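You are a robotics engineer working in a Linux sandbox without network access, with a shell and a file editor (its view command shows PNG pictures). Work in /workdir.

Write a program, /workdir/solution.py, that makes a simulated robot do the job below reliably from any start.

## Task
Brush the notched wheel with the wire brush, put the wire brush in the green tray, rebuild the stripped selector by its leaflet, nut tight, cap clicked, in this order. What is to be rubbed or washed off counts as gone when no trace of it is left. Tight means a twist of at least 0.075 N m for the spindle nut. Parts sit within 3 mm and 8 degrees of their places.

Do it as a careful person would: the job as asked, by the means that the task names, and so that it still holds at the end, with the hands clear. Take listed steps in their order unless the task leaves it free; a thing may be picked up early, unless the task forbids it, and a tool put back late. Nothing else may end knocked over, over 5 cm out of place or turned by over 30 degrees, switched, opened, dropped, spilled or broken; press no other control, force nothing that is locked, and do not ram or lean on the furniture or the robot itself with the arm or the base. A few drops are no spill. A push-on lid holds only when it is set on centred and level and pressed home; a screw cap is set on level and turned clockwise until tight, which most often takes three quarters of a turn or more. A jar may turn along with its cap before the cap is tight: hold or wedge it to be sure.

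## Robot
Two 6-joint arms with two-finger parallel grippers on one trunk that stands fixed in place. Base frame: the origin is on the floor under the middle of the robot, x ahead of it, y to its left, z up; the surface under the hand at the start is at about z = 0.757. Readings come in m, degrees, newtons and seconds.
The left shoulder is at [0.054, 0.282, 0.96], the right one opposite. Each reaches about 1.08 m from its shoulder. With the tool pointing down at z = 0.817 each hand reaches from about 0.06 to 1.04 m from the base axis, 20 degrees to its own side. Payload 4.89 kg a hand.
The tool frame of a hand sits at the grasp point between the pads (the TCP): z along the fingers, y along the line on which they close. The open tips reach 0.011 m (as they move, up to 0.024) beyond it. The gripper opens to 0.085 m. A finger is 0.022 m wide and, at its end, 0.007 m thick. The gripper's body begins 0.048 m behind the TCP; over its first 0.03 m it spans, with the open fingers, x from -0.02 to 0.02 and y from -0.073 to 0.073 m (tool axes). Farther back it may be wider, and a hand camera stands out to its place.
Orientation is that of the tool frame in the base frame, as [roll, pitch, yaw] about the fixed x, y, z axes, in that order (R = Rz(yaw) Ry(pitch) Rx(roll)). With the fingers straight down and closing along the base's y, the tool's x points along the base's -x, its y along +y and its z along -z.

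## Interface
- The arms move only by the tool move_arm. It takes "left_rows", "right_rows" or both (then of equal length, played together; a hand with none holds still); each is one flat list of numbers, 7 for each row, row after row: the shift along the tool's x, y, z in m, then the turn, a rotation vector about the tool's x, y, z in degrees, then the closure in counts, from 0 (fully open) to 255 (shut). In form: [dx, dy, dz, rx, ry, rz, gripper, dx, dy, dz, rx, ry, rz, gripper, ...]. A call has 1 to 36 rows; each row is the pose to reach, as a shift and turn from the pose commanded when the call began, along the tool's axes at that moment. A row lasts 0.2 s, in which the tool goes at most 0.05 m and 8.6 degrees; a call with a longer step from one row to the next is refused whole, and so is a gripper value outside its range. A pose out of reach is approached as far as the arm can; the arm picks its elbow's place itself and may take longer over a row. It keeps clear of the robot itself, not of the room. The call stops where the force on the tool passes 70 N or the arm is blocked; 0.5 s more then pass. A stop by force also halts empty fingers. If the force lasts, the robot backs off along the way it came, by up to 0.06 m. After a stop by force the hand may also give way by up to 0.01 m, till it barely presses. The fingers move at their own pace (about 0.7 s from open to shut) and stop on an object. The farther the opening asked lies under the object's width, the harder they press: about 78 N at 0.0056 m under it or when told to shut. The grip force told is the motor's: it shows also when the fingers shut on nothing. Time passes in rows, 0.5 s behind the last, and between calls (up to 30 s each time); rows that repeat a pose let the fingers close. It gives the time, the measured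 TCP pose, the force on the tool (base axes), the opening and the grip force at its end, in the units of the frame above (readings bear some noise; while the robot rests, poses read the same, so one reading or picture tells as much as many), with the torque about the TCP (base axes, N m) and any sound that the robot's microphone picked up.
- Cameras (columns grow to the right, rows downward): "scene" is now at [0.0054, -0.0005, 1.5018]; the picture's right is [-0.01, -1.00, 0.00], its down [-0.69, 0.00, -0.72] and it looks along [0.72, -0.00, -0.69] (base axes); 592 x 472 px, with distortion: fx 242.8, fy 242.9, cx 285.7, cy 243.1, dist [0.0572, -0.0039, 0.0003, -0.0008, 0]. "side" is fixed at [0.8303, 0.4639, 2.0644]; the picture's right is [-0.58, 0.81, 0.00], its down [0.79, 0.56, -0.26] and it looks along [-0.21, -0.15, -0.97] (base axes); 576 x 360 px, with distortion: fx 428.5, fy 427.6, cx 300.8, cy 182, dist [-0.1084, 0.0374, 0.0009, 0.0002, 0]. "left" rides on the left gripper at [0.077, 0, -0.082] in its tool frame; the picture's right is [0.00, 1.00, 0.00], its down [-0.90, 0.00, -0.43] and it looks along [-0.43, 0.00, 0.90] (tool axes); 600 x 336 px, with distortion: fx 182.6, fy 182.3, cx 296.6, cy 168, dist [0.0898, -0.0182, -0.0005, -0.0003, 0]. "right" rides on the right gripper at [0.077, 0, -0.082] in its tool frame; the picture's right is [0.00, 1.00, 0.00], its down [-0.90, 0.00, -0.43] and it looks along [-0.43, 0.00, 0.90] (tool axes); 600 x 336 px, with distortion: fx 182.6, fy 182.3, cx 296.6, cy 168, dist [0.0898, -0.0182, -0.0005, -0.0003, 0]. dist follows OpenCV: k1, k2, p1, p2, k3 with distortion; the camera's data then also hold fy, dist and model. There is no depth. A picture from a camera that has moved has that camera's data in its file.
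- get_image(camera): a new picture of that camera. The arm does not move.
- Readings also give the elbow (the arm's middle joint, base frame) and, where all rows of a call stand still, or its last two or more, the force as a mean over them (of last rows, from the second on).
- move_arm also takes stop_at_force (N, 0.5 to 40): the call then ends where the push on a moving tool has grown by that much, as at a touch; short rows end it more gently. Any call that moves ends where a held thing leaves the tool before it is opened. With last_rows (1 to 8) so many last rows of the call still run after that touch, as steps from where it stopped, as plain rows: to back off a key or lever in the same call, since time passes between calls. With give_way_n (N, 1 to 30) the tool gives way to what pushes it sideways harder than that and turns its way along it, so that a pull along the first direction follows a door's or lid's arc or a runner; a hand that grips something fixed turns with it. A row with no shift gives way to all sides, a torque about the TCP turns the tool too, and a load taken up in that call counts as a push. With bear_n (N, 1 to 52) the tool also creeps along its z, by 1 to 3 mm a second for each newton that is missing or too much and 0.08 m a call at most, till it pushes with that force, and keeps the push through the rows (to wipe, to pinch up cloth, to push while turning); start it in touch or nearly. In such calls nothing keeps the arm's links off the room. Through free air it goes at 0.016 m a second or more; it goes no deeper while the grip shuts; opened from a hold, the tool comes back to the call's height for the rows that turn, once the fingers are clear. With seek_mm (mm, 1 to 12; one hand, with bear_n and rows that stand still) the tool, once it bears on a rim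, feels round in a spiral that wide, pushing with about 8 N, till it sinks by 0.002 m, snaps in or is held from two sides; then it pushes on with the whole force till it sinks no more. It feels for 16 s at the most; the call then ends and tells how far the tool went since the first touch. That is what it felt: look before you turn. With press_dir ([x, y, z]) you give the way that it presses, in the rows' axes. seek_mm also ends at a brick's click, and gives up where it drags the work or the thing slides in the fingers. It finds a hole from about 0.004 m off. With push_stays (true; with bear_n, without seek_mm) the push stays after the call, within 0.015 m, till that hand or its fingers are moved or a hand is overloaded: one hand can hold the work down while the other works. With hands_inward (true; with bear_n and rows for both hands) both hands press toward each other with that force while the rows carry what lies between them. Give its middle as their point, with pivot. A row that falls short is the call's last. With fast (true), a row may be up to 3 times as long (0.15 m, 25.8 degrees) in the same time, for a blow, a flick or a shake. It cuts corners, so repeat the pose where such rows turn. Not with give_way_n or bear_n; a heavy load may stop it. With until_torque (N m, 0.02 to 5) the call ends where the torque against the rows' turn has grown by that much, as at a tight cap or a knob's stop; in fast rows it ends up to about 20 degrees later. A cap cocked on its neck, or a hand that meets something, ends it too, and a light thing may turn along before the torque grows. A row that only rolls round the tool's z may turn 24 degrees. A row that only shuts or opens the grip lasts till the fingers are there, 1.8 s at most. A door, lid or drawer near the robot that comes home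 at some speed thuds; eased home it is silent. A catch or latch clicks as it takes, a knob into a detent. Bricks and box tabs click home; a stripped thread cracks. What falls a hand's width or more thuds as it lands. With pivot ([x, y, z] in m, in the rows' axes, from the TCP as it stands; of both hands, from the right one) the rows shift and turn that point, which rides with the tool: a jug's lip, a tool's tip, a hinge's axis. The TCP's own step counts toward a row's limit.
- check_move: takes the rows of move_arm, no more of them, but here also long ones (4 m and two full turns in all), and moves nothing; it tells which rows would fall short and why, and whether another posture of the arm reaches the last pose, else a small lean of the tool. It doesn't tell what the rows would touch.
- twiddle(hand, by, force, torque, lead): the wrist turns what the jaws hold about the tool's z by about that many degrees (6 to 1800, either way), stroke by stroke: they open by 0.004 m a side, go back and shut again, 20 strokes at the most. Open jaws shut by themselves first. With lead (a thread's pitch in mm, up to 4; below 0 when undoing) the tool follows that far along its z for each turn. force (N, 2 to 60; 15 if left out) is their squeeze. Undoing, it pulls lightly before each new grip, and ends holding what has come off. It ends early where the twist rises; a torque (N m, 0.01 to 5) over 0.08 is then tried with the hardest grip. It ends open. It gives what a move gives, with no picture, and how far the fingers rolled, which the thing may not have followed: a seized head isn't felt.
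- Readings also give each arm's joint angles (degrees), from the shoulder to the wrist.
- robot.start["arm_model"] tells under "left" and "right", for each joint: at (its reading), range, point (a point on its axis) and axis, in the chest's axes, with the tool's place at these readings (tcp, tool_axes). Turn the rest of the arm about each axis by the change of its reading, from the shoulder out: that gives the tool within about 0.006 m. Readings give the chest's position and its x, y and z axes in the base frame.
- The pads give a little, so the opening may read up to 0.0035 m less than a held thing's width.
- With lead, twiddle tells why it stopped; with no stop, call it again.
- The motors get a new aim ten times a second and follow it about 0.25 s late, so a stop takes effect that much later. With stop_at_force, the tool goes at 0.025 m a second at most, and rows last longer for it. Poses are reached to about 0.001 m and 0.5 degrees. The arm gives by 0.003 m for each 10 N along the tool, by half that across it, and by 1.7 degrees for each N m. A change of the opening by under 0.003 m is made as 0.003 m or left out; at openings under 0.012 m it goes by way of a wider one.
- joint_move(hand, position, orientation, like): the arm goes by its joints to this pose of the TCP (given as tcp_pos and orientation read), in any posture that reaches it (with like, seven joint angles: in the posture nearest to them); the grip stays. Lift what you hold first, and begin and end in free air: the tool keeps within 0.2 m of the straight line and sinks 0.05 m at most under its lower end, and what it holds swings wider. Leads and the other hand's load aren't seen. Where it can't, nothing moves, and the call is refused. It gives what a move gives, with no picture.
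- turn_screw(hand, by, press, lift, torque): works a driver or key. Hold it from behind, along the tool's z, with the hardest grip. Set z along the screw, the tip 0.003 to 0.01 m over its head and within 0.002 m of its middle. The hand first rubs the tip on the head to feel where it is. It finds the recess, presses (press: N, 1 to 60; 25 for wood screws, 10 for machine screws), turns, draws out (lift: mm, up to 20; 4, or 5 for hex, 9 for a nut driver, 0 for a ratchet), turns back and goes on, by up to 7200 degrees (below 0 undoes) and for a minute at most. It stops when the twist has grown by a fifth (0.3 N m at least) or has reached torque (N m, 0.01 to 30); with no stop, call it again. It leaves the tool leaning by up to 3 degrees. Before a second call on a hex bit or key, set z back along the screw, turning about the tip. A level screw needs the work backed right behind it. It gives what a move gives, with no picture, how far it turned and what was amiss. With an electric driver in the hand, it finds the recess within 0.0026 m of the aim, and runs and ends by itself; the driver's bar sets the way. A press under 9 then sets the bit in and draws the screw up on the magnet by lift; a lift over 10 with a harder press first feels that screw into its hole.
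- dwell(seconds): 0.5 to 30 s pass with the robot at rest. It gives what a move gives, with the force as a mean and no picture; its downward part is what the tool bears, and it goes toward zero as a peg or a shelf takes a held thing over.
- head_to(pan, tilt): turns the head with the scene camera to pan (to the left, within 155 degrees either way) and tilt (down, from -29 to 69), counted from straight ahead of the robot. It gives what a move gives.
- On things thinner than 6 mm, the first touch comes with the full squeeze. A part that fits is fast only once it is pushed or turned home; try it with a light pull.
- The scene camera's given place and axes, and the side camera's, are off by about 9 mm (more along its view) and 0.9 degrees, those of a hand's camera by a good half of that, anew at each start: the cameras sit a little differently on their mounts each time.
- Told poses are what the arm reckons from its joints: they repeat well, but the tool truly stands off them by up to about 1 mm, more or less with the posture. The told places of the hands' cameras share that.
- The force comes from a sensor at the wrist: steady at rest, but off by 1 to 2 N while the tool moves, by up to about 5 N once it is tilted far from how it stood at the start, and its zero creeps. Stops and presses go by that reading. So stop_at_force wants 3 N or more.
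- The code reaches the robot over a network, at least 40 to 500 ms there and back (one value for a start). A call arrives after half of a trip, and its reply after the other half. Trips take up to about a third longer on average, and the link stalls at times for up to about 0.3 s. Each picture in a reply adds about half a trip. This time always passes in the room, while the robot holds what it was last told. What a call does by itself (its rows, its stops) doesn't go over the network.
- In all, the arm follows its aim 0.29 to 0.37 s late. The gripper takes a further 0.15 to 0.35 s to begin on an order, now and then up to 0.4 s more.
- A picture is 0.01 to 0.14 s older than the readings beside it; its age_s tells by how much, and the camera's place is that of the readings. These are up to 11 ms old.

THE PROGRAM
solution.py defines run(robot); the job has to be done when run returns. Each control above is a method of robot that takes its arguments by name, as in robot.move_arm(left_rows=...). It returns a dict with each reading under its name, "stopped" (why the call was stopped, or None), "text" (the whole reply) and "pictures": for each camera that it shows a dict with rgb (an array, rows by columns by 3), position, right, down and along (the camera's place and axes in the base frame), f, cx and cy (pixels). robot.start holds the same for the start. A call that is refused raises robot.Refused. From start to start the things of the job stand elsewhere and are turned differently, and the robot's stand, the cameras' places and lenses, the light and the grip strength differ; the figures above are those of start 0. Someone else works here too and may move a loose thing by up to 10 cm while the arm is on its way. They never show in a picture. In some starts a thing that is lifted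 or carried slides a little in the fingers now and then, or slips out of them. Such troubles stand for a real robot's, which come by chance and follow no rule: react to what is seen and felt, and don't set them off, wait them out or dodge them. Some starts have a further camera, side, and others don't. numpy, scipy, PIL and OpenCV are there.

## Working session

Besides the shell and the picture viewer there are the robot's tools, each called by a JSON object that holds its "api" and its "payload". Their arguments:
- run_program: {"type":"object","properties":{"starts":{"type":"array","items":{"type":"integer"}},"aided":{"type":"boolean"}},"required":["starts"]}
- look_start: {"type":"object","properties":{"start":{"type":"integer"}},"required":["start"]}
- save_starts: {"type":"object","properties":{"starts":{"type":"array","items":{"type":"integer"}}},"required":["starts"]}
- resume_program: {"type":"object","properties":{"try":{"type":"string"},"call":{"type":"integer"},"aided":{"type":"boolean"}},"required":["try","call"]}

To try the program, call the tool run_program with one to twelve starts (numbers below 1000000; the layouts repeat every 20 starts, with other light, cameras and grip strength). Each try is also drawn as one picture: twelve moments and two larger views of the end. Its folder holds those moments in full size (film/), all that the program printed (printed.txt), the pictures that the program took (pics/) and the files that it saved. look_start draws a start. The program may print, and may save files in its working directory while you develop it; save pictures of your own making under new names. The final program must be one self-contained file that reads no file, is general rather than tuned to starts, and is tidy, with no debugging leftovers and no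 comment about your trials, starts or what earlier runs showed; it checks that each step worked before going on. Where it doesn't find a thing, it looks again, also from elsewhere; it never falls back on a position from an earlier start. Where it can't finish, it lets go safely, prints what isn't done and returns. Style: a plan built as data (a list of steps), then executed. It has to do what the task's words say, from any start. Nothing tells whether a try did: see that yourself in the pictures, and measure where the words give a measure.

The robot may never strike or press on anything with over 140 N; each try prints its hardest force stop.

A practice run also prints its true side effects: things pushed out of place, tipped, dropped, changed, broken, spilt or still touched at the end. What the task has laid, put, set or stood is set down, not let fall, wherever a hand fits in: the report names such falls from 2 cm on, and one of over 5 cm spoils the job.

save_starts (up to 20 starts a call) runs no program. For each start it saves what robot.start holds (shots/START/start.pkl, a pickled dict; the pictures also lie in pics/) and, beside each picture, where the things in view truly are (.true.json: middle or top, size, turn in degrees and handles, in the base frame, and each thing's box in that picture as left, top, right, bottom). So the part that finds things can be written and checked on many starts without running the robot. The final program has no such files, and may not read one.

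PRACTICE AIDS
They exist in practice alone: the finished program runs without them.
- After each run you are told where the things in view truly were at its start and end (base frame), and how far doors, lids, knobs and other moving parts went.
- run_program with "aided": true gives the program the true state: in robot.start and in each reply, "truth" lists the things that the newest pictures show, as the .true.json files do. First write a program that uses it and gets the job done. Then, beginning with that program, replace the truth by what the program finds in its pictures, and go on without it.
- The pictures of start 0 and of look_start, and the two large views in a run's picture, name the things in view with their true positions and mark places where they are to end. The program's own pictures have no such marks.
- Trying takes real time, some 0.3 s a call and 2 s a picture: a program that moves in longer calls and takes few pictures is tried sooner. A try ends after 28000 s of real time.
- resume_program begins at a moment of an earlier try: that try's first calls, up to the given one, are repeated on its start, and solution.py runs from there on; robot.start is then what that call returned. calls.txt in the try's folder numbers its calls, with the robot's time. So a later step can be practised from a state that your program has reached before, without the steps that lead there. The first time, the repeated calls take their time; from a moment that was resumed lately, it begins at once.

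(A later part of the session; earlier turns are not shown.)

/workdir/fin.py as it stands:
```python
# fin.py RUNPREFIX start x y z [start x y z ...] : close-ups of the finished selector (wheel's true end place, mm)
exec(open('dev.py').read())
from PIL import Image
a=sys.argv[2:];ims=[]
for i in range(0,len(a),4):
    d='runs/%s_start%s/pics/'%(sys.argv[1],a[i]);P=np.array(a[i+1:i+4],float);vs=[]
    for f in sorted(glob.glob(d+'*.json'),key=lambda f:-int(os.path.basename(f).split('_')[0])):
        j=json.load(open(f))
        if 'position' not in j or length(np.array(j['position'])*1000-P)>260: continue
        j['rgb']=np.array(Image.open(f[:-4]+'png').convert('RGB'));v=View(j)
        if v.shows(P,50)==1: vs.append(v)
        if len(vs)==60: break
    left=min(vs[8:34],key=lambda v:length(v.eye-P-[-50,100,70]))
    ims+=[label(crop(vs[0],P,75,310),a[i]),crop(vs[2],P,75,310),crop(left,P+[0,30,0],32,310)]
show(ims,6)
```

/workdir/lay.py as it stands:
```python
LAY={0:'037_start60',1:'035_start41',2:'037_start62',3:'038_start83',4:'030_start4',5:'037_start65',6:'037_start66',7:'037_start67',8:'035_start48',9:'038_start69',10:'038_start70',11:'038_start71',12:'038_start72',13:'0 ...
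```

```bash
cd /workdir && python3 fin.py 057 612 640 292 844 615 702 -110 846 617 729 247 841 618 734 185 837 603 732 254 836 610 802 71 849
```

```text
(no output)
```

View /workdir/v/a.png

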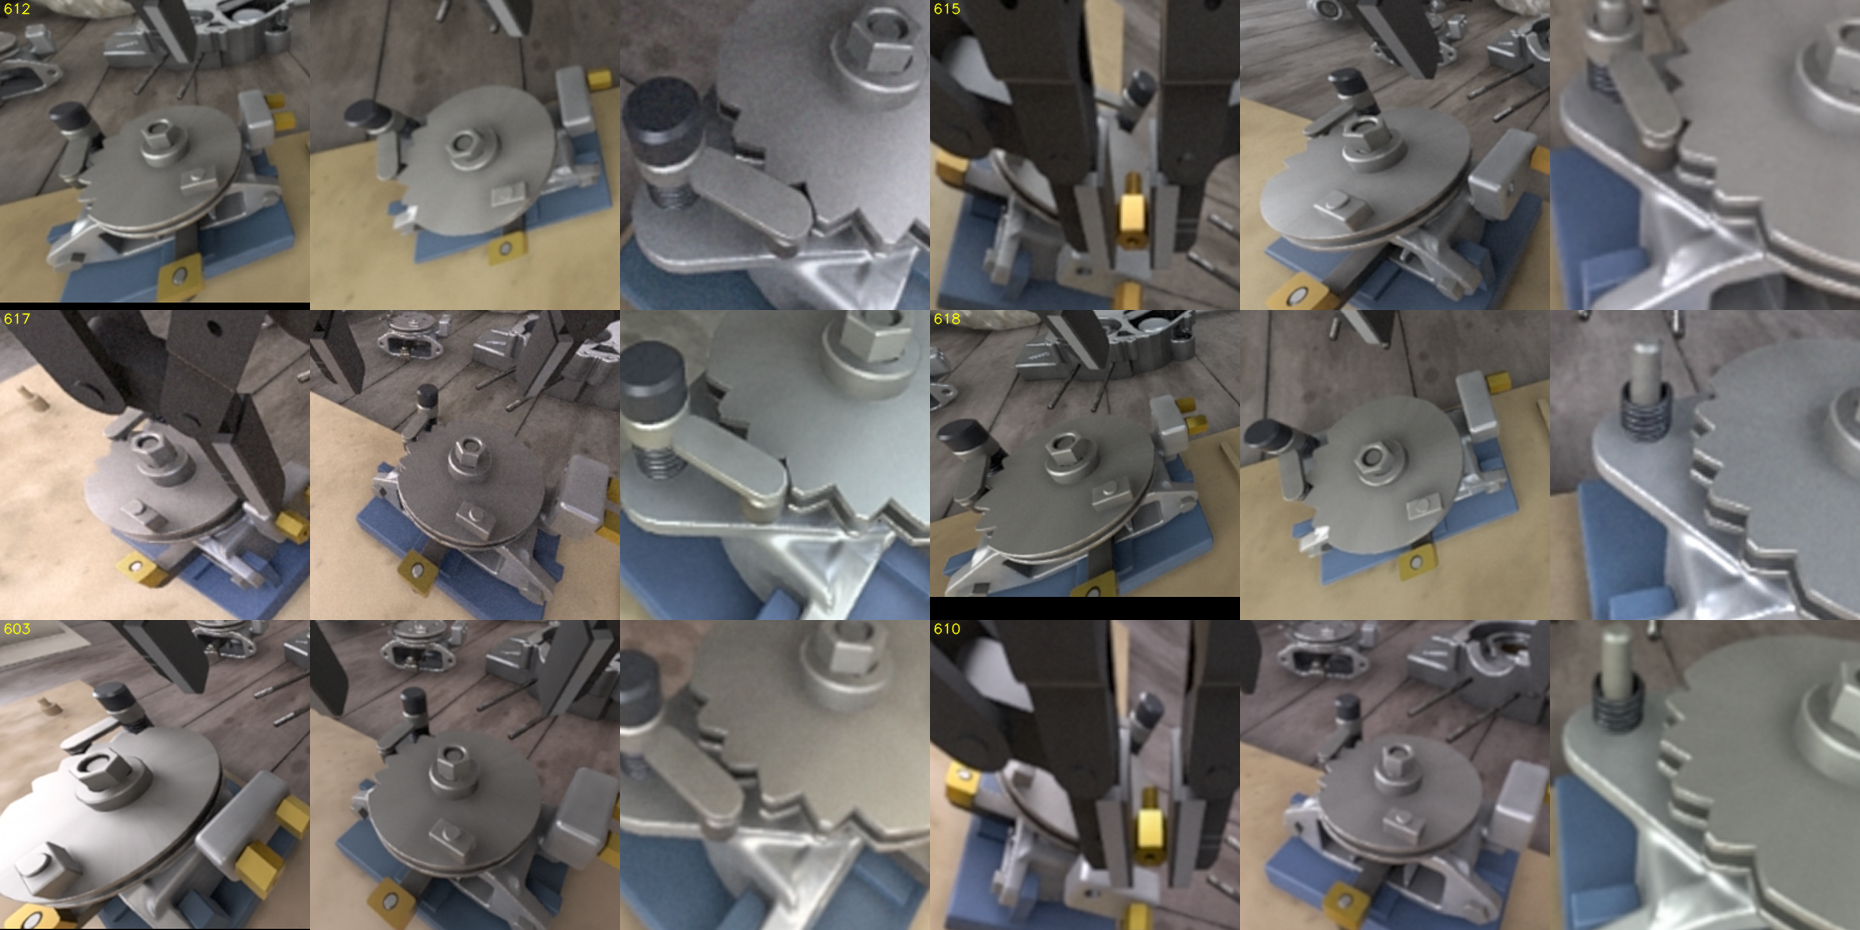

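```bash
cd /workdir && grep -n "LEVER\|lever" solution.py; ls src; wc -l src/*
```

```text
643:ALONG_LEVER = [turn(Z, -7)]
762:LEVER = Part(
763:    "detent lever",
766:    is_steel, (0, 0, 5), combined(spins(8), turns(X, range(-36, 37, 9)), turns(Y, range(0, 360, 30)), ALONG_LEVER),
768:    rests=combined(turns(X, (-18, -4)) + turns(Y, (90, -90)), ALONG_LEVER), near_misses=SHUFFLES + turns(Y, (-15, 15)))
789:    "lever spring", [Prism(disc(6.4), 0.2, 12.8, 1, [disc(5.4)])],
791:KIT = WHEEL, ARM, SPINDLE, LEVER, ADJUSTER, ADJUSTER, SHOE, NUT, CAP, SPRING
2406:def put_on_lever(shop, hand, seat, stroke):
2407:    """Lower the lever with its roller clear of the wheel, and swing it into the notch, just over the teeth."""
2555:    Step("put on the detent lever", fit, dict(
2556:        part=LEVER, seat=shift(*POST, 75.3), method=put_on_lever, stroke=19,
00_base.py
10_view.py
20_model.py
25_parts.py
27_kinds.py
30_find.py
32_clutter.py
34_search.py
40_hand.py
50_shop.py
55_survey.py
60_handle.py
70_brush.py
80_fit.py
90_plan.py
    91 src/00_base.py
   203 src/10_view.py
   281 src/20_model.py
    27 src/25_parts.py
   190 src/27_kinds.py
    36 src/30_find.py
    51 src/32_clutter.py
   315 src/34_search.py
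   251 src/40_hand.py
   168 src/50_shop.py
   257 src/55_survey.py
   259 src/60_handle.py
   127 src/70_brush.py
   268 src/80_fit.py
    76 src/90_plan.py
  2600 total
```

```bash
cd /workdir && cat src/80_fit.py src/90_plan.py; sed -n 762,770p solution.py
```

```text
# ---------------------------------------------------------------- fitting

SELECTOR_TOP = corners((-40, 40), (-30, 30), [62])
THREAD_LEAD, TIGHT, BACKLASH = 1.25, 0.14, 4.5


def check_hold(hand):
    """See that the load has not slid between the pads, and allow for a slight shift."""
    view, held = hand.look(), hand.held
    seen = refine(held, [view], in_plane(hand.pose))
    slide = (seen.middle - held.middle) @ hand.pose[:3, 0]
    if abs(slide) > 2.2 + held.model.radius / 30 or rate(seen, [view]) < 0.11:
        raise Trouble(f"the {held.model.name} has slid in the fingers")
    hand.load = held.at(shift(slide / 2) @ hand.load.pose)


def sight_selector(shop, hand, facing=None, focus=SELECTOR_TOP, floor=OVER_SELECTOR):
    """Measure the housing's place anew, and how far the wheel and the shift arm are turned on it."""
    before = shop.housing.pose
    for _ in range(3):
        views = shop.inspect(shop.housing.world(focus), hand, floor, facing)
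        housing = refine(shop.housing, views, np.diag([5, 5, 0, 0, 0, 3, 0]), (6, 4, 3, 2, 2, 1.5), shop.fitted)
        shop.housing.score = rate(housing, views, shop.fitted)
        if shop.housing.score > 0.2:
            break
        views = shop.sweep(shop.housing.frame(0, 0, 60), NEAR_VIEWS[::2], hand, OVER_SELECTOR)
        area = level_grid(shop.housing.pose, (-115, 115), (-115, 115), 0, 6).reshape(-1, 3)
        for body in search([HOUSING], shop.scale, area, views, Relief(shop.bench, [shop.board]))[:1]:
            shop.move_selector(shift(*body.pose[:3, 3]) @ turn(Z, heading(body.pose[:3, 0])))
    else:
        raise Trouble("the housing is not to be found")
    shop.move_selector(housing.pose)
    follow_housing(shop, before, views)
    for body in shop.fitted:
        if body.model in (ARM, WHEEL):
            others = [other for other in shop.selector if other is not body]
            pivoting = np.r_[np.radians(np.cross(Z, body.middle - body.pose[:3, 3])), Z, 0][None] * 5
            guesses = [body.at(body.pose @ turn(Z, a - twist(shop, body))) for a in (-12, -6, 0, 6, 12)]
            guesses = [refine(guess, views, pivoting, (3, 2, 1.5), others) for guess in guesses]
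            best = max(guesses, key=lambda guess: rate(guess, views, others))
            if rate(best, views, others) * sum(len(best.edges(view, others)[0]) for view in views) > 40:
                body.pose = best.pose
    return views


def twist(shop, body):
    """How far a body is turned against the housing."""
    return heading((inv(shop.housing.pose) @ body.pose)[:3, 0])


def sits(shop, body, views):
    """Whether the views show a fitted body in its place."""
    others = [other for other in shop.selector if other is not body]
    for spin in spins(15, 60) if body.model is NUT else UPRIGHT:
        seen = refine(body.at(body.pose @ spin), views, np.diag([2, 2, 3, 4, 4, 4, 0]), (3, 2, 2, 1.5), others)
        seen.score = rate(seen, views, others, others) * colour_share(seen, views)
        if seen.likeness > 0.55 and length(seen.middle - body.middle) < 2.8:
            return True
    return False


def is_seen_seated(shop, hand):
    """Whether the part fitted last shows in its place, from one side or another."""
    body = shop.fitted[-1]
    focus, bearing = shop.housing.local(body.feelers), hand.bearing(body.middle)
    looks = (sight_selector(shop, hand, bearing + side, focus, OVER_LYING) for side in (0, 120, -120))
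    return any(sits(shop, shop.fitted[-1], views) for views in looks)


def push_home(hand, seat, way, stroke):
    """Push the load along a direction to its seat, from stroke before it.

    If it catches on a rim, feel round; as that would shift the housing when pushing sideways, try again beside then.
    """
    def rest_of_way():
        return (seat - hand.held.pose)[:3, 3] @ way

    def start(aside):
        return hand.holding(shift(*aside - way * stroke) @ seat)

    def creep():
        """Push lightly for as long as the load gets on; tells whether it met anything."""
        before, touched = np.inf, True
        while touched and 1.5 < rest_of_way() < before - 0.5:
            before = rest_of_way()
            touched = hand.touch(shift(*way * (before + 5)) @ hand.aim, force=4 if downward else 3.5)
        return touched

    downward, across = way[2] < -0.5, np.cross(way, Z)
    for aside in 0.7 * np.array([0 * Z] * 2 if downward else [0 * Z, across, -across, -Z, Z]):
        hand.go(start(aside), step=6)
        check_hold(hand)
        hand.go(start(aside))
        for width in (0, 3, 4) if downward else (0,):
            if width:
                hand.feel_round(width)
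            if not creep() and downward:
                break
            if rest_of_way() < 2 + width / 3:
                return
    hand.go(start(aside), step=6)
    raise Trouble(f"the {hand.load.model.name} does not go home")


def put_on(shop, hand, seat, stroke):
    shop.travel(hand, hand.holding(raised(seat, stroke)))
    push_home(hand, seat, -Z, stroke)


def slide_in_arm(shop, hand, seat, stroke):
    """Feel for the floor of the housing's window, and slide the arm along it to the stop."""
    mouth = seat @ shift(0, -stroke)
    shop.travel(hand, hand.holding(mouth @ shift(0, -3, 6)))
    hand.go(hand.holding(raised(mouth, 4)))
    if not hand.touch(hand.holding(raised(mouth, -6)), force=3):
        raise Trouble("the shift arm found no floor")
    floor = (inv(seat) @ hand.held.pose)[2, 3]
    push_home(hand, raised(seat, floor + 1.5), seat[:3, 1], stroke)
    hand.touch(raised(hand.aim, -4), force=3)


def screw_on_nut(shop, hand, seat, stroke):
    """Run the nut down, then tighten it while bearing on it, so that the housing does not turn along."""
    shop.travel(hand, hand.holding(raised(seat, stroke)))
    check_hold(hand)
    hand.go(hand.holding(raised(seat, stroke)))
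    hand.touch(hand.holding(seat))
    rolled = 0
    for _ in range(4):
        reply = hand.twiddle(by=720, force=15, torque=0.05, lead=THREAD_LEAD)
        rolled += float(reply["fingers rolled"])
        if reply["stopped"]:
            break
    if rolled > 3.5 * 360:
        hand.grip(0)
        hand.check_load()
        reply = hand.play([hand.aim @ turn(Z, a) for a in np.linspace(0, 50, 36)], bear_n=12, until_torque=TIGHT)
        if "torque" in (reply["stopped"] or ""):
            return hand.go(hand.aim @ turn(Z, -6), spin=2)
    for _ in range(5):
        if hand.twiddle(by=-720, force=15, lead=-THREAD_LEAD)["stopped"]:
            break
    hand.grip(0)
    raise Trouble("the nut does not run down its thread")


def put_on_lever(shop, hand, seat, stroke):
    """Lower the lever with its roller clear of the wheel, and swing it into the notch, just over the teeth."""
    put_on(shop, hand, seat @ turn(Z, -9), stroke)
    lifted = raised(hand.held.pose, 2.5)
    hand.go(hand.holding(lifted))
    hand.go(hand.holding(lifted @ turn(Z, 8)), spin=2)
    hand.move(hand.holding(lifted @ turn(Z, 14)), spin=0.5, until_torque=0.06)
    hand.touch(raised(hand.aim, -2), force=3)


def put_on_shoe(shop, hand, seat, stroke):
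    """Put the shoe on the pin, and bring the shift arm to the middle with it."""
    arm = shop.mounted(ARM)
    on_pin = arm.frame(*PIN, 9)
    put_on(shop, hand, on_pin, stroke)
    hand.touch(shift(*(seat - on_pin)[:2, 3]) @ hand.aim)
    arm.pose = arm.pose @ turn(Z, -twist(shop, arm))


def plug_in(shop, hand, seat, stroke):
    """Slide an adjuster into its socket, and feel that the socket bears it."""
    shop.travel(hand, hand.holding(seat @ shift(stroke + 2)))
    if hand.gap < 12.7 * shop.scale - 0.6:
        raise Trouble("the cable adjuster has rolled in the fingers")
    push_home(hand, seat, -seat[:3, 0], stroke)
    if not hand.touch(raised(hand.aim, -4), force=3, step=0.5):
        hand.go(hand.holding(seat @ shift(stroke + 2)), step=6)
        raise Trouble("the cable adjuster missed its socket")


def bring_to_seat(shop, part, seat, grips, method, stroke):
    """Fetch a part and leave it at its seat by the method, which starts stroke before it.

    Tells whether it was held to the end, and so was felt to go home.
    """
    body, hold = make_ready(shop, part, grips, shop.hands, shop.housing.pose @ seat)
    hand = hold.hand
    facing = hand.yaw(hold.tool_at(shop.housing.pose @ seat))
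    sight_selector(shop, hand, facing)
    pick(shop, body, hold)
    above = hand.within_reach(hand.holding(shop.housing.pose @ raised(seat, OVER_SELECTOR + 15 - seat[2, 3])))
    if not is_still_there(shop.housing, shop.look_from(hand, above, OVER_LYING), shop.fitted):
        sight_selector(shop, hand, facing)
    try:
        method(shop, hand, shop.housing.pose @ seat, stroke * shop.scale)
    except Trouble:
        if not hand.lost_load or part is NUT:
            raise
    held = not hand.lost_load
    shop.fitted.append(body.at(shop.housing.pose @ seat))
    let_go(hand)
    return held


def fit(shop, part, seat, **how):
    """Bring a part to its seat (in the housing's frame), unless it is there already, and see that it sits."""
    seat = scaled(seat, shop.scale)
    is_there = any(body.model is part and length((body.pose - shop.housing.pose @ seat)[:3, 3]) < 1
                   for body in shop.fitted)
    felt_home = is_there or bring_to_seat(shop, part, seat, **how)
    if not is_seen_seated(shop, min(shop.hands, key=lambda hand: length(hand.aim[:3, 3] - shop.housing.middle))):
        body = shop.fitted.pop()
        if not felt_home:
            shop.loose.append(body)
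        if not felt_home or locate(shop, part):
            raise Trouble(f"the {part.name} does not sit in its place")
        # It was felt to go home, and it lies nowhere else.
        shop.fitted.append(body)


def centre_wheel(shop, tolerance):
    """Turn the wheel by its hub until it and the spindle, which has some play in it, stand straight."""
    for _ in range(3):
        wheel = shop.mounted(WHEEL)
        if abs(twist(shop, wheel)) < tolerance:
            return
        holds = ways_to_hold(wheel, WHEEL.carries, shop.hands, shop.relief(without=wheel))
        if not holds:
            break
        hand, tool = holds[0].hand, holds[0].tool
        shop.travel(hand, raised(tool, STAND_OFF), holds[0].opening)
        if not hand.touch(tool, force=6, step=4):
            hand.grip(holds[0].grip.width * shop.scale - 1.5)
            for beyond in (BACKLASH, 0):
                hand.go(tool @ turn(Z, twist(shop, wheel) + np.sign(twist(shop, wheel)) * beyond), spin=2)
            hand.grip(holds[0].opening)
        hand.go(raised(tool, STAND_OFF), step=6)
        sight_selector(shop, hand)
    raise Trouble("the wheel does not stand straight")


def click_cap(shop):
    """Press on the cap with shut fingers, unless it has clicked already."""
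    if any(hand.heard_snap for hand in shop.hands):
        return
    hand = shop.nearer_hand(shop.mounted(CAP).middle)
    sight_selector(shop, hand)
    top = shop.mounted(CAP).world((0, 0, 10))
    tool = pointing(top + tip_reach(0) * Z, hand.bearing(top))
    shop.travel(hand, raised(tool, STAND_OFF), 0)
    hand.go(raised(tool, 8), step=6)
    if hand.touch(raised(tool, -4)):
        hand.press_until_snap(55)
    hand.go(raised(tool, STAND_OFF), step=6)
    if not hand.heard_snap:
        raise Trouble("the cap did not click")


def nudge_adjusters(shop):
    """Push each adjuster lightly against its socket with the edge of the shut fingers."""
    for body in shop.fitted[-2:]:
        tool = Grip((14, 0, 0), 180, 0, ahead=11, roll=30).tool(body)
        hand = min(shop.hands, key=lambda hand: (not hand.reaches(tool), hand.strain(tool)))
        ready = tool @ shift(8)
        shop.travel(hand, raised(ready, STAND_OFF), 0)
        touched = hand.touch(ready, step=4) or hand.touch(tool @ shift(-4), force=3, step=0.5)
        short = length((hand.pose - tool)[:3, 3])
        hand.go(hand.aim @ shift(4), raised(ready, STAND_OFF), step=4)
        if not touched or short > 2.5:
            sight_selector(shop, hand)
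            raise Trouble("a cable adjuster stands out of its socket")

# ---------------------------------------------------------------- the plan

Step = namedtuple("Step", "title action details", defaults=[{}])
ADJUSTER_GRIPS = [Grip((7, 0, 0), 180, 12.7, ahead=6.5)]

PLAN = [
    Step("map the bench", map_bench),
    Step("find the parts", take_stock),
    Step("brush the notched wheel", brush_wheel),
    Step("set the notched wheel down", put_wheel_aside),
    Step("put the wire brush in the green tray", stow_brush),
    Step("slide in the shift arm", fit, dict(
        part=ARM, seat=shift(0, 0, 25), method=slide_in_arm, stroke=36,
        grips=[Grip((0, -42, 4.5), 90, 12, depth=3)])),
    Step("put in the spindle", fit, dict(
        part=SPINDLE, seat=shift(0, 0, 25), method=put_on, stroke=42,
        grips=[Grip((0, 0, 51), 90, 8.2, depth=6)])),
    Step("put on the notched wheel", fit, dict(
        part=WHEEL, seat=shift(0, 0, 65.5), method=put_on, stroke=30, grips=WHEEL_GRIPS)),
    Step("screw the nut tight", fit, dict(
        part=NUT, seat=shift(0, 0, 83.5) @ turn(Z, 90), method=screw_on_nut, stroke=12,
        grips=[Grip((0, 0, 5.5), 0, 12.9)])),
    Step("turn the wheel back to its middle notch", centre_wheel, dict(tolerance=2.5)),
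    Step("put on the spring", fit, dict(
        part=SPRING, seat=shift(*POST, 62.5) @ turn(Z, -31), method=put_on, stroke=32,
        grips=[Grip((0, 0, 9), 0, 12.8, depth=4, ahead=3), Grip((0, 0, 9), 180, 12.8, depth=4, ahead=-3)])),
    Step("put on the detent lever", fit, dict(
        part=LEVER, seat=shift(*POST, 75.3), method=put_on_lever, stroke=19,
        grips=[Grip((0, 0, 5), 97, 14, lean, depth=3, ahead=2) for lean in (-18, 0, 18)])),
    Step("put on the cap", fit, dict(
        part=CAP, seat=shift(*POST, 85) @ turn(Z, 90), method=put_on, stroke=10,
        grips=[Grip((0, 0, 5.5), 0, 13.9)])),
    Step("press the cap until it clicks", click_cap),
    Step("put on the brass shoe", fit, dict(
        part=SHOE, seat=shift(*PIN, 34), method=put_on_shoe, stroke=14,
        grips=[Grip((0, 0, 5.5), 90, 18, ahead=5)])),
    *[Step(f"plug in the {which} cable adjuster", fit, dict(
        part=ADJUSTER, seat=shift(*socket) @ turn(X, 30), method=plug_in, stroke=18, grips=ADJUSTER_GRIPS))
      for which, socket in zip(("back", "front"), SOCKETS)],
    Step("push the cable adjusters home", nudge_adjusters),
    Step("see that the wheel still stands straight", centre_wheel, dict(tolerance=5)),
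    Step("see that the wire brush is still in the green tray", stow_brush),
]
ATTEMPTS = 7


def empty_hands(shop):
    for hand in sorted(shop.hands, key=lambda hand: not hand.lost_load):
        empty_hand(shop, hand)


def carry_out(shop, step):
    """Do a step, starting it afresh with empty hands after any trouble; tells whether it got done."""
    for attempt in range(ATTEMPTS):
        try:
            if attempt:
                empty_hands(shop)
            step.action(shop, **step.details)
            return True
        except Exception as trouble:
            print(f"{step.title}: {trouble}")
    return False


def withdraw(shop):
    empty_hands(shop)
    for hand in shop.hands:
        shop.park(hand)


def run(robot):
    shop = Workshop(robot)
    undone = list(itertools.dropwhile(lambda step: carry_out(shop, step), PLAN))
    carry_out(shop, Step("withdraw the hands", withdraw))
    print("Not done: " + "; ".join(step.title for step in undone) if undone else "All steps are done.")
LEVER = Part(
    "detent lever",
    [Prism(disc(7), 0, 9, 0.8, [disc(3.6)]), Prism(link((1.2, -9), ROLLER, 4.2), 0.3, 4.3, 1),
     Prism(disc(4.5, *ROLLER), -9, 2, 0.5)],
    is_steel, (0, 0, 5), combined(spins(8), turns(X, range(-36, 37, 9)), turns(Y, range(0, 360, 30)), ALONG_LEVER),
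    all_round((0, 0, 4.5), 97, 14) + all_round((1.45, -11.75, 3), 7, 37.5, 10) + all_round((*ROLLER, 1.5), 97, 9, 15),
    rests=combined(turns(X, (-18, -4)) + turns(Y, (90, -90)), ALONG_LEVER), near_misses=SHUFFLES + turns(Y, (-15, 15)))
ADJUSTER = Part(
    "cable adjuster",
```

```bash
cd /workdir && cat reb.py lst.py pc.py t6.py; cat src/60_handle.py
```

```text
# rebuild(run, ckrun, step): a dev checkpoint of the same layout, with calibration and heights of a clean run
def rebuild(run,ckrun,step):
    f='ck/%s_cal.p'%run;shop=fix(CK(ckrun,step))
    if not os.path.exists(f):
        vs=[v for v in PICS(run,1,75) if v.eye[2]<1100][:12];o={}
        for h in shop.hands:
            o[h.name]=calibrate([v for v in vs if v.hand.name==h.name],(shop.front@turn(Z,-90)@shift(-40*h.side,0,0))[:3,3])
        pickle.dump(o,open(f,'wb'))
    o=pickle.load(open(f,'rb'));dz=np.mean([x[1] for x in o.values()])-shop.bench
    shop.bench+=dz;shop.clutter=shop.clutter+dz*Z
    for b in shop.bodies(): b.pose=raised(b.pose,dz)
    for h in shop.hands: h.balks=[];h.fix=o[h.name][0]
    def pics(a,b): return sorted([v for h in shop.hands for v in PICS(run,a,b,h.fix,h.name)],key=lambda v:v.id)
    return shop,pics
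# lst.py RUN a b : picture ids with camera places
import sys,glob,json,os,numpy as np
for f in sorted(glob.glob('runs/%s/pics/*.json'%sys.argv[1]),key=lambda f:int(os.path.basename(f).split('_')[0])):
    n,c=os.path.basename(f)[:-5].split('_')
    if int(sys.argv[2])<=int(n)<=int(sys.argv[3]):
        j=json.load(open(f))
        if 'position' in j: print(n,c[0],*np.round(np.array(j['position'])*1000).astype(int),end=' | ')
# pc.py RUN id ... : call numbers of picture ids
import sys,glob,os
ids=sorted(int(os.path.basename(f).split('_')[0]) for f in glob.glob('runs/%s/pics/*.json'%sys.argv[1]));ids=[i for i in ids if i]
calls=[int(l.split()[0]) for l in open('runs/%s/calls.txt'%sys.argv[1]) if 'get_image' in l]
m=dict(zip(ids,calls));print(len(ids),len(calls),{int(i):m.get(int(i)) for i in sys.argv[2:]})
exec(open('dev.py').read());exec(open('reb.py').read())
shop,pics=rebuild('054_start501','035_start41',6)
g=pics(576,582);shop.move_selector(refine(shop.housing,g,np.diag([5,5,0,0,0,3,0]),(6,4,3,2,2,1.5),shop.fitted).pose)
shop.clutter=np.vstack([shop.clutter,whole_leaflet(shop,shop.clutter)])
shop.loose=[x for x in shop.loose if x.model is not SPINDLE]
shop.loose.append(shop.ground().rested(Body(SPINDLE,shift(787,24,850),shop.scale)))
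w=next(b for b in shop.loose if b.model is WHEEL);w.pose=shift(552-w.middle[0],-3-w.middle[1])@w.pose
DUMP('ck/c_6_543_1000.0',shop)

# ---------------------------------------------------------------- taking and setting down

STAND_OFF = 25.0
STEEPEST = 62.0


class Hold(namedtuple("Hold", "cost hand body tool grip opening")):
    def tool_at(self, pose):
        """The tool's pose once the body is at this pose."""
        return pose @ inv(self.body.pose) @ self.tool


def cost_of(choice):
    return choice[0]


def points_down(tool):
    return tool[2, 2] < -np.cos(np.radians(STEEPEST))


def ways_to_hold(body, grips, hands, relief, seat=None, twins=None):
    """The holds that have room at the body (and reach its seat, if one is given), the best first."""
    def finger_room(twin, grip):
        width = grip.width * body.scale
        tools = [(cost, tool) for cost, tool in grip.eased(twin)
                 if relief.lift(apply(tool, finger_points(round(width))), 0) < -0.2]
        for (room, margin, extra), (cost, tool) in itertools.product(((4, 3, 0), (3, 1, 8), (1.5, 1, 20)), tools):
            if relief.lift(apply(tool, finger_points(round(width + 2 * room))), margin) < -0.2:
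                yield cost + extra, tool, min(width + 2 * room, FULL_GAP), margin

    holds, twins = [], [body.at(body.pose @ scaled(twin, body.scale)) for twin in twins or body.model.twins]
    for twin, grip in itertools.product(twins, grips):
        if not points_down(twin.pose @ grip.attitude):
            continue
        roomiest = sorted(finger_room(twin, grip), key=cost_of)[:1]
        for (cost, tool, opening, margin), hand in itertools.product(roomiest, hands):
            later = [] if seat is None else [raised(grip.tool(twin.at(seat)), height) for height in (0, 70)]
            room = (hand.clearance(tool @ shift(0, 0, -back), opening, relief, margin) for back in (0, 8, STAND_OFF))
            if hand.reaches(raised(tool, STAND_OFF), *later) and all(height > 0.2 for height in room):
                holds.append(Hold(cost + sum(map(hand.strain, [tool] + later[:1])), hand, twin, tool, grip, opening))
    return sorted(holds, key=cost_of)


def grips_from_above(body):
    """Rough grips across a body, however it lies."""
    for yaw, point in itertools.product(range(0, 360, 15), body.world([body.model.mass_centre, body.model.head])):
        frame = shift(*point[:2], body.foot) @ turn(Z, yaw)
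        x, y, z = apply(inv(frame), body.world(body.model.skin[::10])).T
        for ahead, share in itertools.product((0, -7.5, 7.5), (0.15, 0.6)):
            between = np.abs(x + ahead) < 12
            low, high = y[between].min(), y[between].max()
            middle = apply(frame, (0, (low + high) / 2, share * z[between].max()))
            if high - low < FULL_GAP - 7:
                cost = (high - low) + abs(ahead) / 2 + 30 * share
                grip = Grip(body.local(middle), 0, (high - low) / body.scale, 0, 0, ahead, cost, rough=True)
                grip.attitude[:3, :3] = (inv(body.pose) @ frame @ DOWN)[:3, :3]
                yield grip


def lies_free(shop, body, relief):
    return relief.height(body.feelers, 30).max() < shop.bench + 1


def free_places(shop, body, rests, relief):
    """The body on a free spot of the bench in front of the board, in each of these rests and turned all round."""
    for rest, spin in itertools.product(rests, spins(30)):
        turned = body.at(shop.front @ spin @ rest)
        for aside, back in itertools.product((0, 70, -70, 140, -140, 210, -210), (0, -35)):
            spot = apply(shop.front, (back, aside, 0))
            placed = body.at(shift(*spot - [*turned.middle[:2], turned.foot]) @ turned.pose)
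            if lies_free(shop, placed, relief) and apply(inv(shop.front), placed.feelers)[:, 0].min() > -80:
                yield placed
                break


def plan_move(holds, places, relief):
    """The best of these holds and places (given with their costs) for moving a body, or None."""
    pairs = [(hold, cost, placed.pose, hold.tool_at(placed.pose)) for hold in holds for cost, placed in places]
    pairs = [(hold.cost + cost + hold.hand.strain(tool), hold, pose, tool)
             for hold, cost, pose, tool in pairs if points_down(tool)]
    best = np.inf, None
    for cost, hold, pose, tool in sorted(pairs, key=cost_of):
        if cost >= best[0]:
            break
        drop = max(0.0, 0.5 - hold.hand.clearance(tool, hold.opening, relief, 1))
        if drop < 10:
            best = min(best, (cost + 4 * drop, (hold, pose)), key=cost_of)
    return best[1]


def plan_pass(shop, body, relief):
    """A hold, the other hand's grip and a pose in the air for handing a body over, or None."""
    plans, front = [], shop.front
    for giving, taking in body.model.passes:
        for hold in ways_to_hold(body, [giving], shop.hands, relief):
            giver, taker = hold.hand, shop.other(hold.hand)
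            a, b = giving.attitude[:3, 2], taking.attitude[:3, 2]
            attitude = np.eye(4)
            attitude[:3, :3] = Rotation.align_vectors([-Z, Y * giver.side], [unit(a + b), unit(b - a)])[0].as_matrix()
            for back, yaw in itertools.product((0, 50, 100), (0, 25, -25)):
                pose = front @ shift(back, 0, 130) @ turn(Z, yaw) @ attitude
                tools = hold.tool_at(pose), taking.tool(body.at(pose))
                if giver.is_clear(tools[0], relief, hold.opening) and taker.is_clear(tools[1], relief, 40):
                    cost = hold.cost + giver.strain(tools[0]) + taker.strain(tools[1]) + abs(yaw)
                    plans.append((cost, hold, taking, pose))
    return min(plans, key=cost_of)[1:] if plans else None


def feel_for_flats(hold, thickest):
    """Grip the standing spindle from other sides until the pads lie on its flats."""
    for degrees in (-60, -30, 30, 60, 90):
        if hold.hand.gap > thickest:
            hold.hand.grip(hold.opening)
            hold.hand.go(hold.tool @ turn(Z, degrees))
            hold.hand.grip(0)


def close_on(hold):
    """Creep up to a body and grip it; tells whether the fingers got there and have it between them."""
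    hand, width = hold.hand, hold.grip.width * hold.body.scale
    hand.touch(hold.tool, force=6, step=4)
    if length((hand.pose - hold.tool)[:3, 3]) > 2:
        return False
    if width > 50:
        # A wide, flat body that gives way would tip up on its edge if the fingers went on closing.
        hand.grip(width - 10)
        if hand.gap < width - 7:
            return False
    hand.grip(0)
    if hold.body.model is SPINDLE and not hold.grip.rough:
        feel_for_flats(hold, width + 0.7)
    return hand.gap > 3 and (hold.grip.rough or abs(hand.gap - width) < 2)


def pick(shop, body, hold):
    hand, tool, name = hold.hand, hold.tool, body.model.name
    shop.travel(hand, tool @ shift(0, 0, -STAND_OFF), hold.opening)
    if not is_still_there(body, hand.look()):
        raise Trouble(f"the {name} has been moved")
    if not close_on(hold):
        hand.balks.append(tool)
        hand.grip(hold.opening)
        hand.go(hand.aim @ shift(0, 0, -STAND_OFF), step=8)
        raise Trouble(f"the fingers missed the {name}")
    held = inv(tool) @ hold.body.pose
    held[:3, 3] += (inv(hand.pose) @ tool)[:3, 3] * [1, 0, 1]
    hand.load, hand.heard_snap = hold.body.at(held), False
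    shop.loose.remove(body)
    hand.go(raised(hand.aim, STAND_OFF), step=5)


def let_go(hand):
    """Open the fingers a little and draw them back."""
    hand.load = None
    hand.grip(hand.gap + 7)
    hand.go(hand.aim @ shift(0, 0, -STAND_OFF), step=6)


def lower(shop, hand, tool):
    """Come over this tool pose and ease down to it; an end of the load that has sagged is pushed back on the way."""
    shop.travel(hand, hand.within_reach(raised(tool, 4 + hand.load.model.radius / 2)))
    hand.touch(tool, force=12, step=4)


def set_down(shop, hand, pose):
    """Lower the load to this pose until it bears, and leave it there."""
    tool = hand.holding(pose)
    lower(shop, hand, raised(tool, 12))
    hand.touch(raised(tool, -4), step=1.5)
    shop.loose.append(Body(hand.load.model, pose, shop.scale))
    let_go(hand)


def pass_over(shop, giver, grip, pose):
    """Hand the load over at this pose; gives the hand that has it then."""
    taker = shop.other(giver)
    shop.travel(giver, giver.holding(pose))
    body = giver.held
    tool, width = grip.tool(body), grip.width * body.scale
    shop.travel(taker, taker.within_reach(tool @ shift(0, 0, -150)), width + 14)
    taker.go(tool @ shift(0, 0, -STAND_OFF))
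    if not taker.touch(tool, force=6, step=4):
        taker.grip(0)
    if abs(taker.gap - width) > 3:
        taker.grip(width + 14)
        taker.go(tool @ shift(0, 0, -100), step=10)
        shop.park(taker)
        raise Trouble(f"the {body.model.name} could not be handed over")
    taker.load = body.at(inv(tool) @ body.pose)
    let_go(giver)
    giver.go(giver.within_reach(giver.aim @ shift(0, 0, -100)))
    shop.park(giver)
    return taker


def rearrange(shop, body, grips, hands, seat):
    """Move a body one stage nearer to being taken with one of the grips: upright, on its side or into the open."""
    part, relief = body.model, shop.relief(without=body)
    free_hands = [hand for hand in shop.hands if not hand.load]
    holds = ways_to_hold(body, part.carries, free_hands, relief)
    places = list(free_places(shop, body, part.rests, relief))
    move = plan_move(holds, [(hold.cost + 5 * placed.middle[2], placed) for placed in places
                             for hold in ways_to_hold(placed, grips, hands, relief, seat)[:1]], relief)
    if not move and angle(body.pose[:3, 2], Z) > 115:
        move = plan_move(holds, [(0, placed) for placed in places], relief)
    if not move and len(free_hands) == 2:
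        handover = plan_pass(shop, body, relief)
        if handover:
            hold, grip, pose = handover
            pick(shop, body, hold)
            return empty_hand(shop, pass_over(shop, hold.hand, grip, pose))
        holds = ways_to_hold(body, list(grips_from_above(body)), free_hands, relief, twins=UPRIGHT)
        as_it_lies = shift(*-body.pose[:3, 3]) @ body.pose
        move = plan_move(holds, [(0, placed) for placed in free_places(shop, body, [as_it_lies], relief)], relief)
    if not move:
        raise Trouble(f"no hand can get at the {part.name}")
    hold, pose = move
    pick(shop, body, hold)
    return set_down(shop, hold.hand, pose)


def make_ready(shop, part, grips, hands, seat=None):
    """Find a part, and move or turn it over until one of these hands can take it with one of these grips."""
    for _ in range(5):
        body = locate(shop, part)
        if not body:
            raise Trouble(f"the {part.name} is not to be found")
        holds = ways_to_hold(body, grips, hands, shop.relief(without=body), seat)
        if holds:
            return body, holds[0]
        rearrange(shop, body, grips, hands, seat)
    raise Trouble(f"the {part.name} does not come to lie right")


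def fetch(shop, part, grips, hands, seat=None):
    """Take a part; gives the hand that holds it."""
    body, hold = make_ready(shop, part, grips, hands, seat)
    pick(shop, body, hold)
    return hold.hand


def empty_hand(shop, hand):
    """After trouble: note where a lost load fell, or set a held one down on the bench."""
    if hand.lost_load:
        part = hand.load.model
        fallen = hand.held.line @ part.rests[0] @ shift(*-part.middle)
        shop.loose.append(shop.ground().rested(Body(part, fallen, shop.scale)))
        let_go(hand)
    elif hand.load:
        relief, body = shop.relief(), hand.held
        for rest in (*body.model.rests, DOWN @ hand.load.pose):
            poses = [placed.pose for placed in free_places(shop, body, [rest], relief)]
            poses = [pose for pose in poses if points_down(hand.holding(pose))
                     and hand.clearance(hand.holding(pose), hand.gap + 7, relief, 1) > -10]
            if poses:
                return set_down(shop, hand, min(poses, key=lambda pose: hand.strain(hand.holding(pose))))
        raise Trouble(f"there is no room for the {body.model.name}")
```

```bash
cd /workdir && grep -n "until_torque\|twiddle\|bear_n" runs/057_start603/calls.txt | cut -c1-200 | tail -20; head -3 runs/057_start603/calls.txt | cut -c1-300; ls runs/057_start603/pics | sort -n | tail -3; python3 lay.py 2>&1 | tail -22; cat src/40_hand.py
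```

```text
569:569 1132.0 s twiddle
570:570 1184.5 s twiddle
571:571 1236.8 s twiddle
572:572 1251.1 s twiddle
1 1.8 s move_arm
2 3.1 s move_arm
3 5.4 s move_arm
1054_right.png
1056_right.json
1056_right.png
# ---------------------------------------------------------------- hands

UPPER_ARM, FOREARM, WRIST_OFFSET, WRIST_LINK, TOOL_LENGTH = 425, 392, 133, 100, 242
SWING = 20.0


class Trouble(Exception):
    """A step did not work out."""


def pointing(place, yaw=0.0, lean=0.0):
    """A tool pose with the fingers down; lean swings them away from the hand's camera."""
    return shift(*place) @ turn(Z, yaw) @ turn(Y, -lean) @ DOWN


def camera_at(place, yaw=0.0, lean=0.0):
    """The tool pose that brings the hand's camera to this place."""
    return pointing(place, yaw, lean) @ shift(*-MOUNT[:3, 3])


def share_in_sight(pose, points):
    """The share of the points that a hand camera shows, beside the fingers, from this tool pose."""
    x, y, z = apply(inv(pose @ MOUNT), points).T
    return np.mean((np.abs(x) < 1.3 * z) & (np.abs(y + 0.3 * z) < 0.55 * z))


def swing_and_twist(pose):
    """Split a tool orientation into a lean (rotation vector) and a yaw of the upright tool."""
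    axis = np.cross(-Z, pose[:3, 2])
    swing = unit(axis) * angle(-Z, pose[:3, 2])
    return swing, heading((turn(-swing) @ pose @ DOWN)[:3, 0])


def box_points(xs, ys, zs, step):
    points = corners(*[np.linspace(a, b, int((b - a) / step) + 2) for a, b in (xs, ys, zs)])
    return points[((points == points[0]) | (points == points[-1])).any(1)]


def tube_points(start, end, radius):
    across = np.linalg.svd([end - start])[2][1:]
    return (np.linspace(start, end, 6)[:, None] + disc(radius, sides=10) @ across).reshape(-1, 3)


@cache
def finger_points(gap):
    half, tip = gap / 2, tip_reach(gap)
    finger = np.r_[box_points((-11, 11), (half, half + 7.3), (tip - 24, tip), 3.0),
                   box_points((-7, 7), (half + 10, half + 13.5), (tip - 40, tip - 6), 4.0)]
    return np.r_[finger, finger * [1, -1, 1]]


@cache
def palm_points(gap):
    half, tip = gap / 2, tip_reach(gap)
    return np.r_[box_points((-20, 20), (-half - 35, half + 35), (-78, tip - 40), 12.0),
                 box_points((40, 100), (-24, 24), (-115, -70), 12.0)]


class Hand:
    """One arm.

    load: the thing that it holds, as a body in the tool's frame; balks: the tool poses at which it had trouble.
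    """

    def __init__(self, robot, name):
        self.robot, self.name = robot, name
        self.fix = np.eye(4)
        self.opening, self.load, self.balks, self.heard_snap = FULL_GAP, None, [], False
        self.read(robot.start)
        self.aim = self.pose
        self.base = (np.array(robot.start["arm_model"][name]["point"][0]) + robot.start["chest position"]) * 1000
        self.side = np.sign(self.base[1])

    def read(self, reply):
        self.reply = reply
        self.pose = shift(*np.array(reply[self.name + "_tcp_pos"]) * 1000)
        self.pose[:3, :3] = Rotation.from_euler("xyz", reply[self.name + "_orientation"], degrees=True).as_matrix()
        self.gap = reply[self.name + "_finger_gap"] * 1000
        self.squeeze = reply[self.name + "_finger_force"]
        self.force = np.array(reply[self.name + "_wrist_force"], float)
        self.torque = np.array(reply[self.name + "_torque"], float)
        self.heard_snap |= "snap" in (reply.get("heard") or "")
        return reply

    def bearing(self, wrist):
        """The heading of the arm's plane when its wrist is at this place."""
        out = (wrist - self.base)[:2]
        return heading(out) + self.side * np.degrees(np.arcsin(min(1, WRIST_OFFSET / length(out))))

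    def yaw(self, pose):
        """The tool's yaw, counted through the middle of the wrist's range."""
        middle = self.bearing(apply(pose, -TOOL_LENGTH * Z))
        return middle + wrap(swing_and_twist(pose)[1] - middle)

    def joints(self, pose):
        """The places of the joints from the wrist to the elbow, or None if the pose is out of reach."""
        wrist = apply(pose, -TOOL_LENGTH * Z)
        ahead, normal = turn(Z, self.bearing(wrist))[:3, :2].T
        link = unit(np.cross(pose[:3, 2], normal))
        knuckle = wrist - WRIST_LINK * link
        end = knuckle + self.side * WRIST_OFFSET * normal
        span = length(end - self.base)
        near_trunk = span < 215 or length(knuckle[:2]) < 260 or (end - self.base) @ ahead < 150
        awkward = angle(link, -pose[:3, 0]) > 168 or abs(pose[:3, 2] @ normal) > 0.9
        if span > UPPER_ARM + FOREARM - 7 or near_trunk or awkward:
            return None
        along = (span ** 2 + UPPER_ARM ** 2 - FOREARM ** 2) / (2 * span)
        line = (end - self.base) / span
        elbow = self.base + along * line + np.sqrt(UPPER_ARM ** 2 - along ** 2) * np.cross(line, normal)
        return wrist, knuckle, end, elbow

    def reaches(self, *poses):
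        return all(self.joints(pose) is not None for pose in poses)

    def within_reach(self, pose):
        """The pose, shifted toward the middle of the arm's range as far as needed."""
        way = (self.base + [480, 0, 0] - pose[:3, 3]) * [1, 1, 0]
        shifted = (shift(*way * share) @ pose for share in np.linspace(0, 1, 50))
        return next((other for other in shifted if self.reaches(other)), pose)

    def clearance(self, pose, gap, relief, margin):
        """The least height of hand and arm over the relief; the fingers keep margin to the sides, the rest more."""
        joints = self.joints(pose)
        if joints is None:
            return -np.inf
        wrist, knuckle, end, elbow = joints
        arm = np.r_[tube_points(apply(pose, -78 * Z), wrist, 45), tube_points(wrist, knuckle, 55),
                    tube_points(1.4 * knuckle - 0.4 * end, 1.4 * end - 0.4 * knuckle, 72),
                    tube_points(end, (end + elbow) / 2, 60)]
        return -max(relief.lift(apply(pose, finger_points(round(gap))), margin),
                    relief.lift(apply(pose, palm_points(round(gap))), margin + 4) + 2, relief.lift(arm, 20) + 15)

    def is_clear(self, pose, relief, gap):
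        """Whether hand, arm and load have room to spare at this pose."""
        if self.load and relief.lift(apply(pose, self.load.feelers), 12) > -8:
            return False
        return self.clearance(pose, gap, relief, 12) > 8

    def strain(self, pose):
        """A cost for the tool's lean, the wrist's turn, the arm's stretch and any trouble at a like pose."""
        wrist = apply(pose, -TOOL_LENGTH * Z)
        lean, twist = angle(pose[:3, 2], -Z), abs(self.yaw(pose) - self.bearing(wrist))
        troubles = sum(length((pose - balk)[:3, 3]) < 30 and length(rotvec(inv(balk) @ pose)) < 25
                       for balk in self.balks)
        return lean / 4 + twist / 15 + length(wrist - self.base) / 40 + 20 * troubles

    @property
    def held(self):
        return self.load.at(self.pose @ self.load.pose)

    @property
    def load_room(self):
        """The points (in the tool's frame) that the load takes up if it swings a little between the pads."""
        return np.vstack([apply(swing, self.load.feelers) for swing in turns(Y, (-SWING, SWING))])

    def holding(self, pose):
        """The tool pose that brings the load to this pose."""
        return pose @ inv(self.load.pose)

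    def path(self, start, goal, step, spin):
        (swing_a, _), (swing_b, _) = swing_and_twist(start), swing_and_twist(goal)
        yaw_a, yaw_b = self.yaw(start), self.yaw(goal)
        turning = np.hypot(length(swing_b - swing_a), yaw_b - yaw_a)
        count = int(max(length(goal[:3, 3] - start[:3, 3]) / step, turning / spin)) + 1
        return [shift(*start[:3, 3] * (1 - t) + goal[:3, 3] * t) @ turn(swing_a * (1 - t) + swing_b * t)
                @ turn(Z, yaw_a * (1 - t) + yaw_b * t) @ DOWN for t in np.arange(1, count + 1) / count]

    def play(self, poses, **options):
        """Send tool poses as rows; the reply's "stopped" tells whether they were cut short."""
        for first in range(0, len(poses), 36):
            batch = poses[first:first + 36]
            counts = float(np.clip(255 * (1 - self.opening / FULL_GAP), 0, 255))
            steps = [inv(self.aim) @ pose for pose in batch]
            rows = [float(v) for s in steps for v in (*s[:3, 3] / 1000, *rotvec(s), counts)]
            reply = self.read(self.robot.move_arm(**{self.name + "_rows": rows}, **options))
            miss = inv(batch[-1]) @ self.pose
            steady = not reply["stopped"] and length(miss[:3, 3]) < 1.5 and length(steps[-1][:3, 3]) < 80
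            self.aim = batch[-1] @ nudge(0.35 * np.r_[miss[:3, 3], rotvec(miss)]) if steady else self.pose
            if reply["stopped"]:
                break
        return reply

    def move(self, *goals, step=40.0, spin=7.0, opening=None, **options):
        if opening is not None:
            self.opening = opening
        poses = []
        for start, goal in zip((self.aim, *goals), goals):
            poses += self.path(start, goal, step, spin)
        while poses:
            turned = [length(rotvec(inv(self.aim) @ pose)) > 160 for pose in poses[:36]]
            count = turned.index(True) if any(turned) else 36
            reply = self.play(poses[:count], **options)
            poses = [] if reply["stopped"] else poses[count:]
        return reply

    def go(self, *goals, **options):
        """Move through free air, and make sure that the hand got there with its load."""
        for way in (goals, goals[-1:]):
            stopped = self.move(*way, **options)["stopped"]
            self.check_load()
            miss = length((self.pose - goals[-1])[:3, 3])
            if stopped or miss < 3:
                break
        if stopped or miss > 6:
            self.balks.append(goals[-1])
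            raise Trouble(f"the {self.name} hand was held up")

    def touch(self, goal, force=4, step=1.0):
        """Creep toward the goal; tells whether something was touched on the way."""
        stopped = self.move(goal, step=step, spin=1.0, stop_at_force=force)["stopped"]
        self.check_load()
        if not stopped and length((self.pose - goal)[:3, 3]) > 6:
            self.balks.append(goal)
            raise Trouble(f"the {self.name} hand fell short")
        return bool(stopped)

    def feel_round(self, width):
        """Bear down lightly and feel round for a hole."""
        self.play([self.aim] * 3, bear_n=8, seek_mm=width, press_dir=(-Z @ self.aim[:3, :3]).tolist())
        self.check_load()

    def press_until_snap(self, limit):
        """Push down harder and harder, giving way to the sides, and ease off again."""
        slack, way = self.force, np.zeros(3)
        while not self.heard_snap and self.force[2] - slack[2] < limit and way[2] > -36:
            step = np.r_[0.15 * (self.force - slack)[:2], -2]
            self.play([shift(*step) @ self.aim])
            way += step
        self.move(shift(*-way) @ self.aim, step=6)

    @property
    def lost_load(self):
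        return bool(self.load) and (self.gap < 3 or "left the tool" in (self.reply["stopped"] or ""))

    def check_load(self):
        if self.lost_load:
            raise Trouble(f"the {self.load.model.name} slipped from the fingers")

    def grip(self, opening):
        self.opening = opening
        return self.play([self.aim])

    def twiddle(self, **options):
        reply = self.read(self.robot.twiddle(hand=self.name, **options))
        self.aim, self.opening = self.pose, self.gap
        return reply

    def look(self):
        picture = self.robot.get_image(camera=self.name)["pictures"][self.name]
        return View(picture, self)
```

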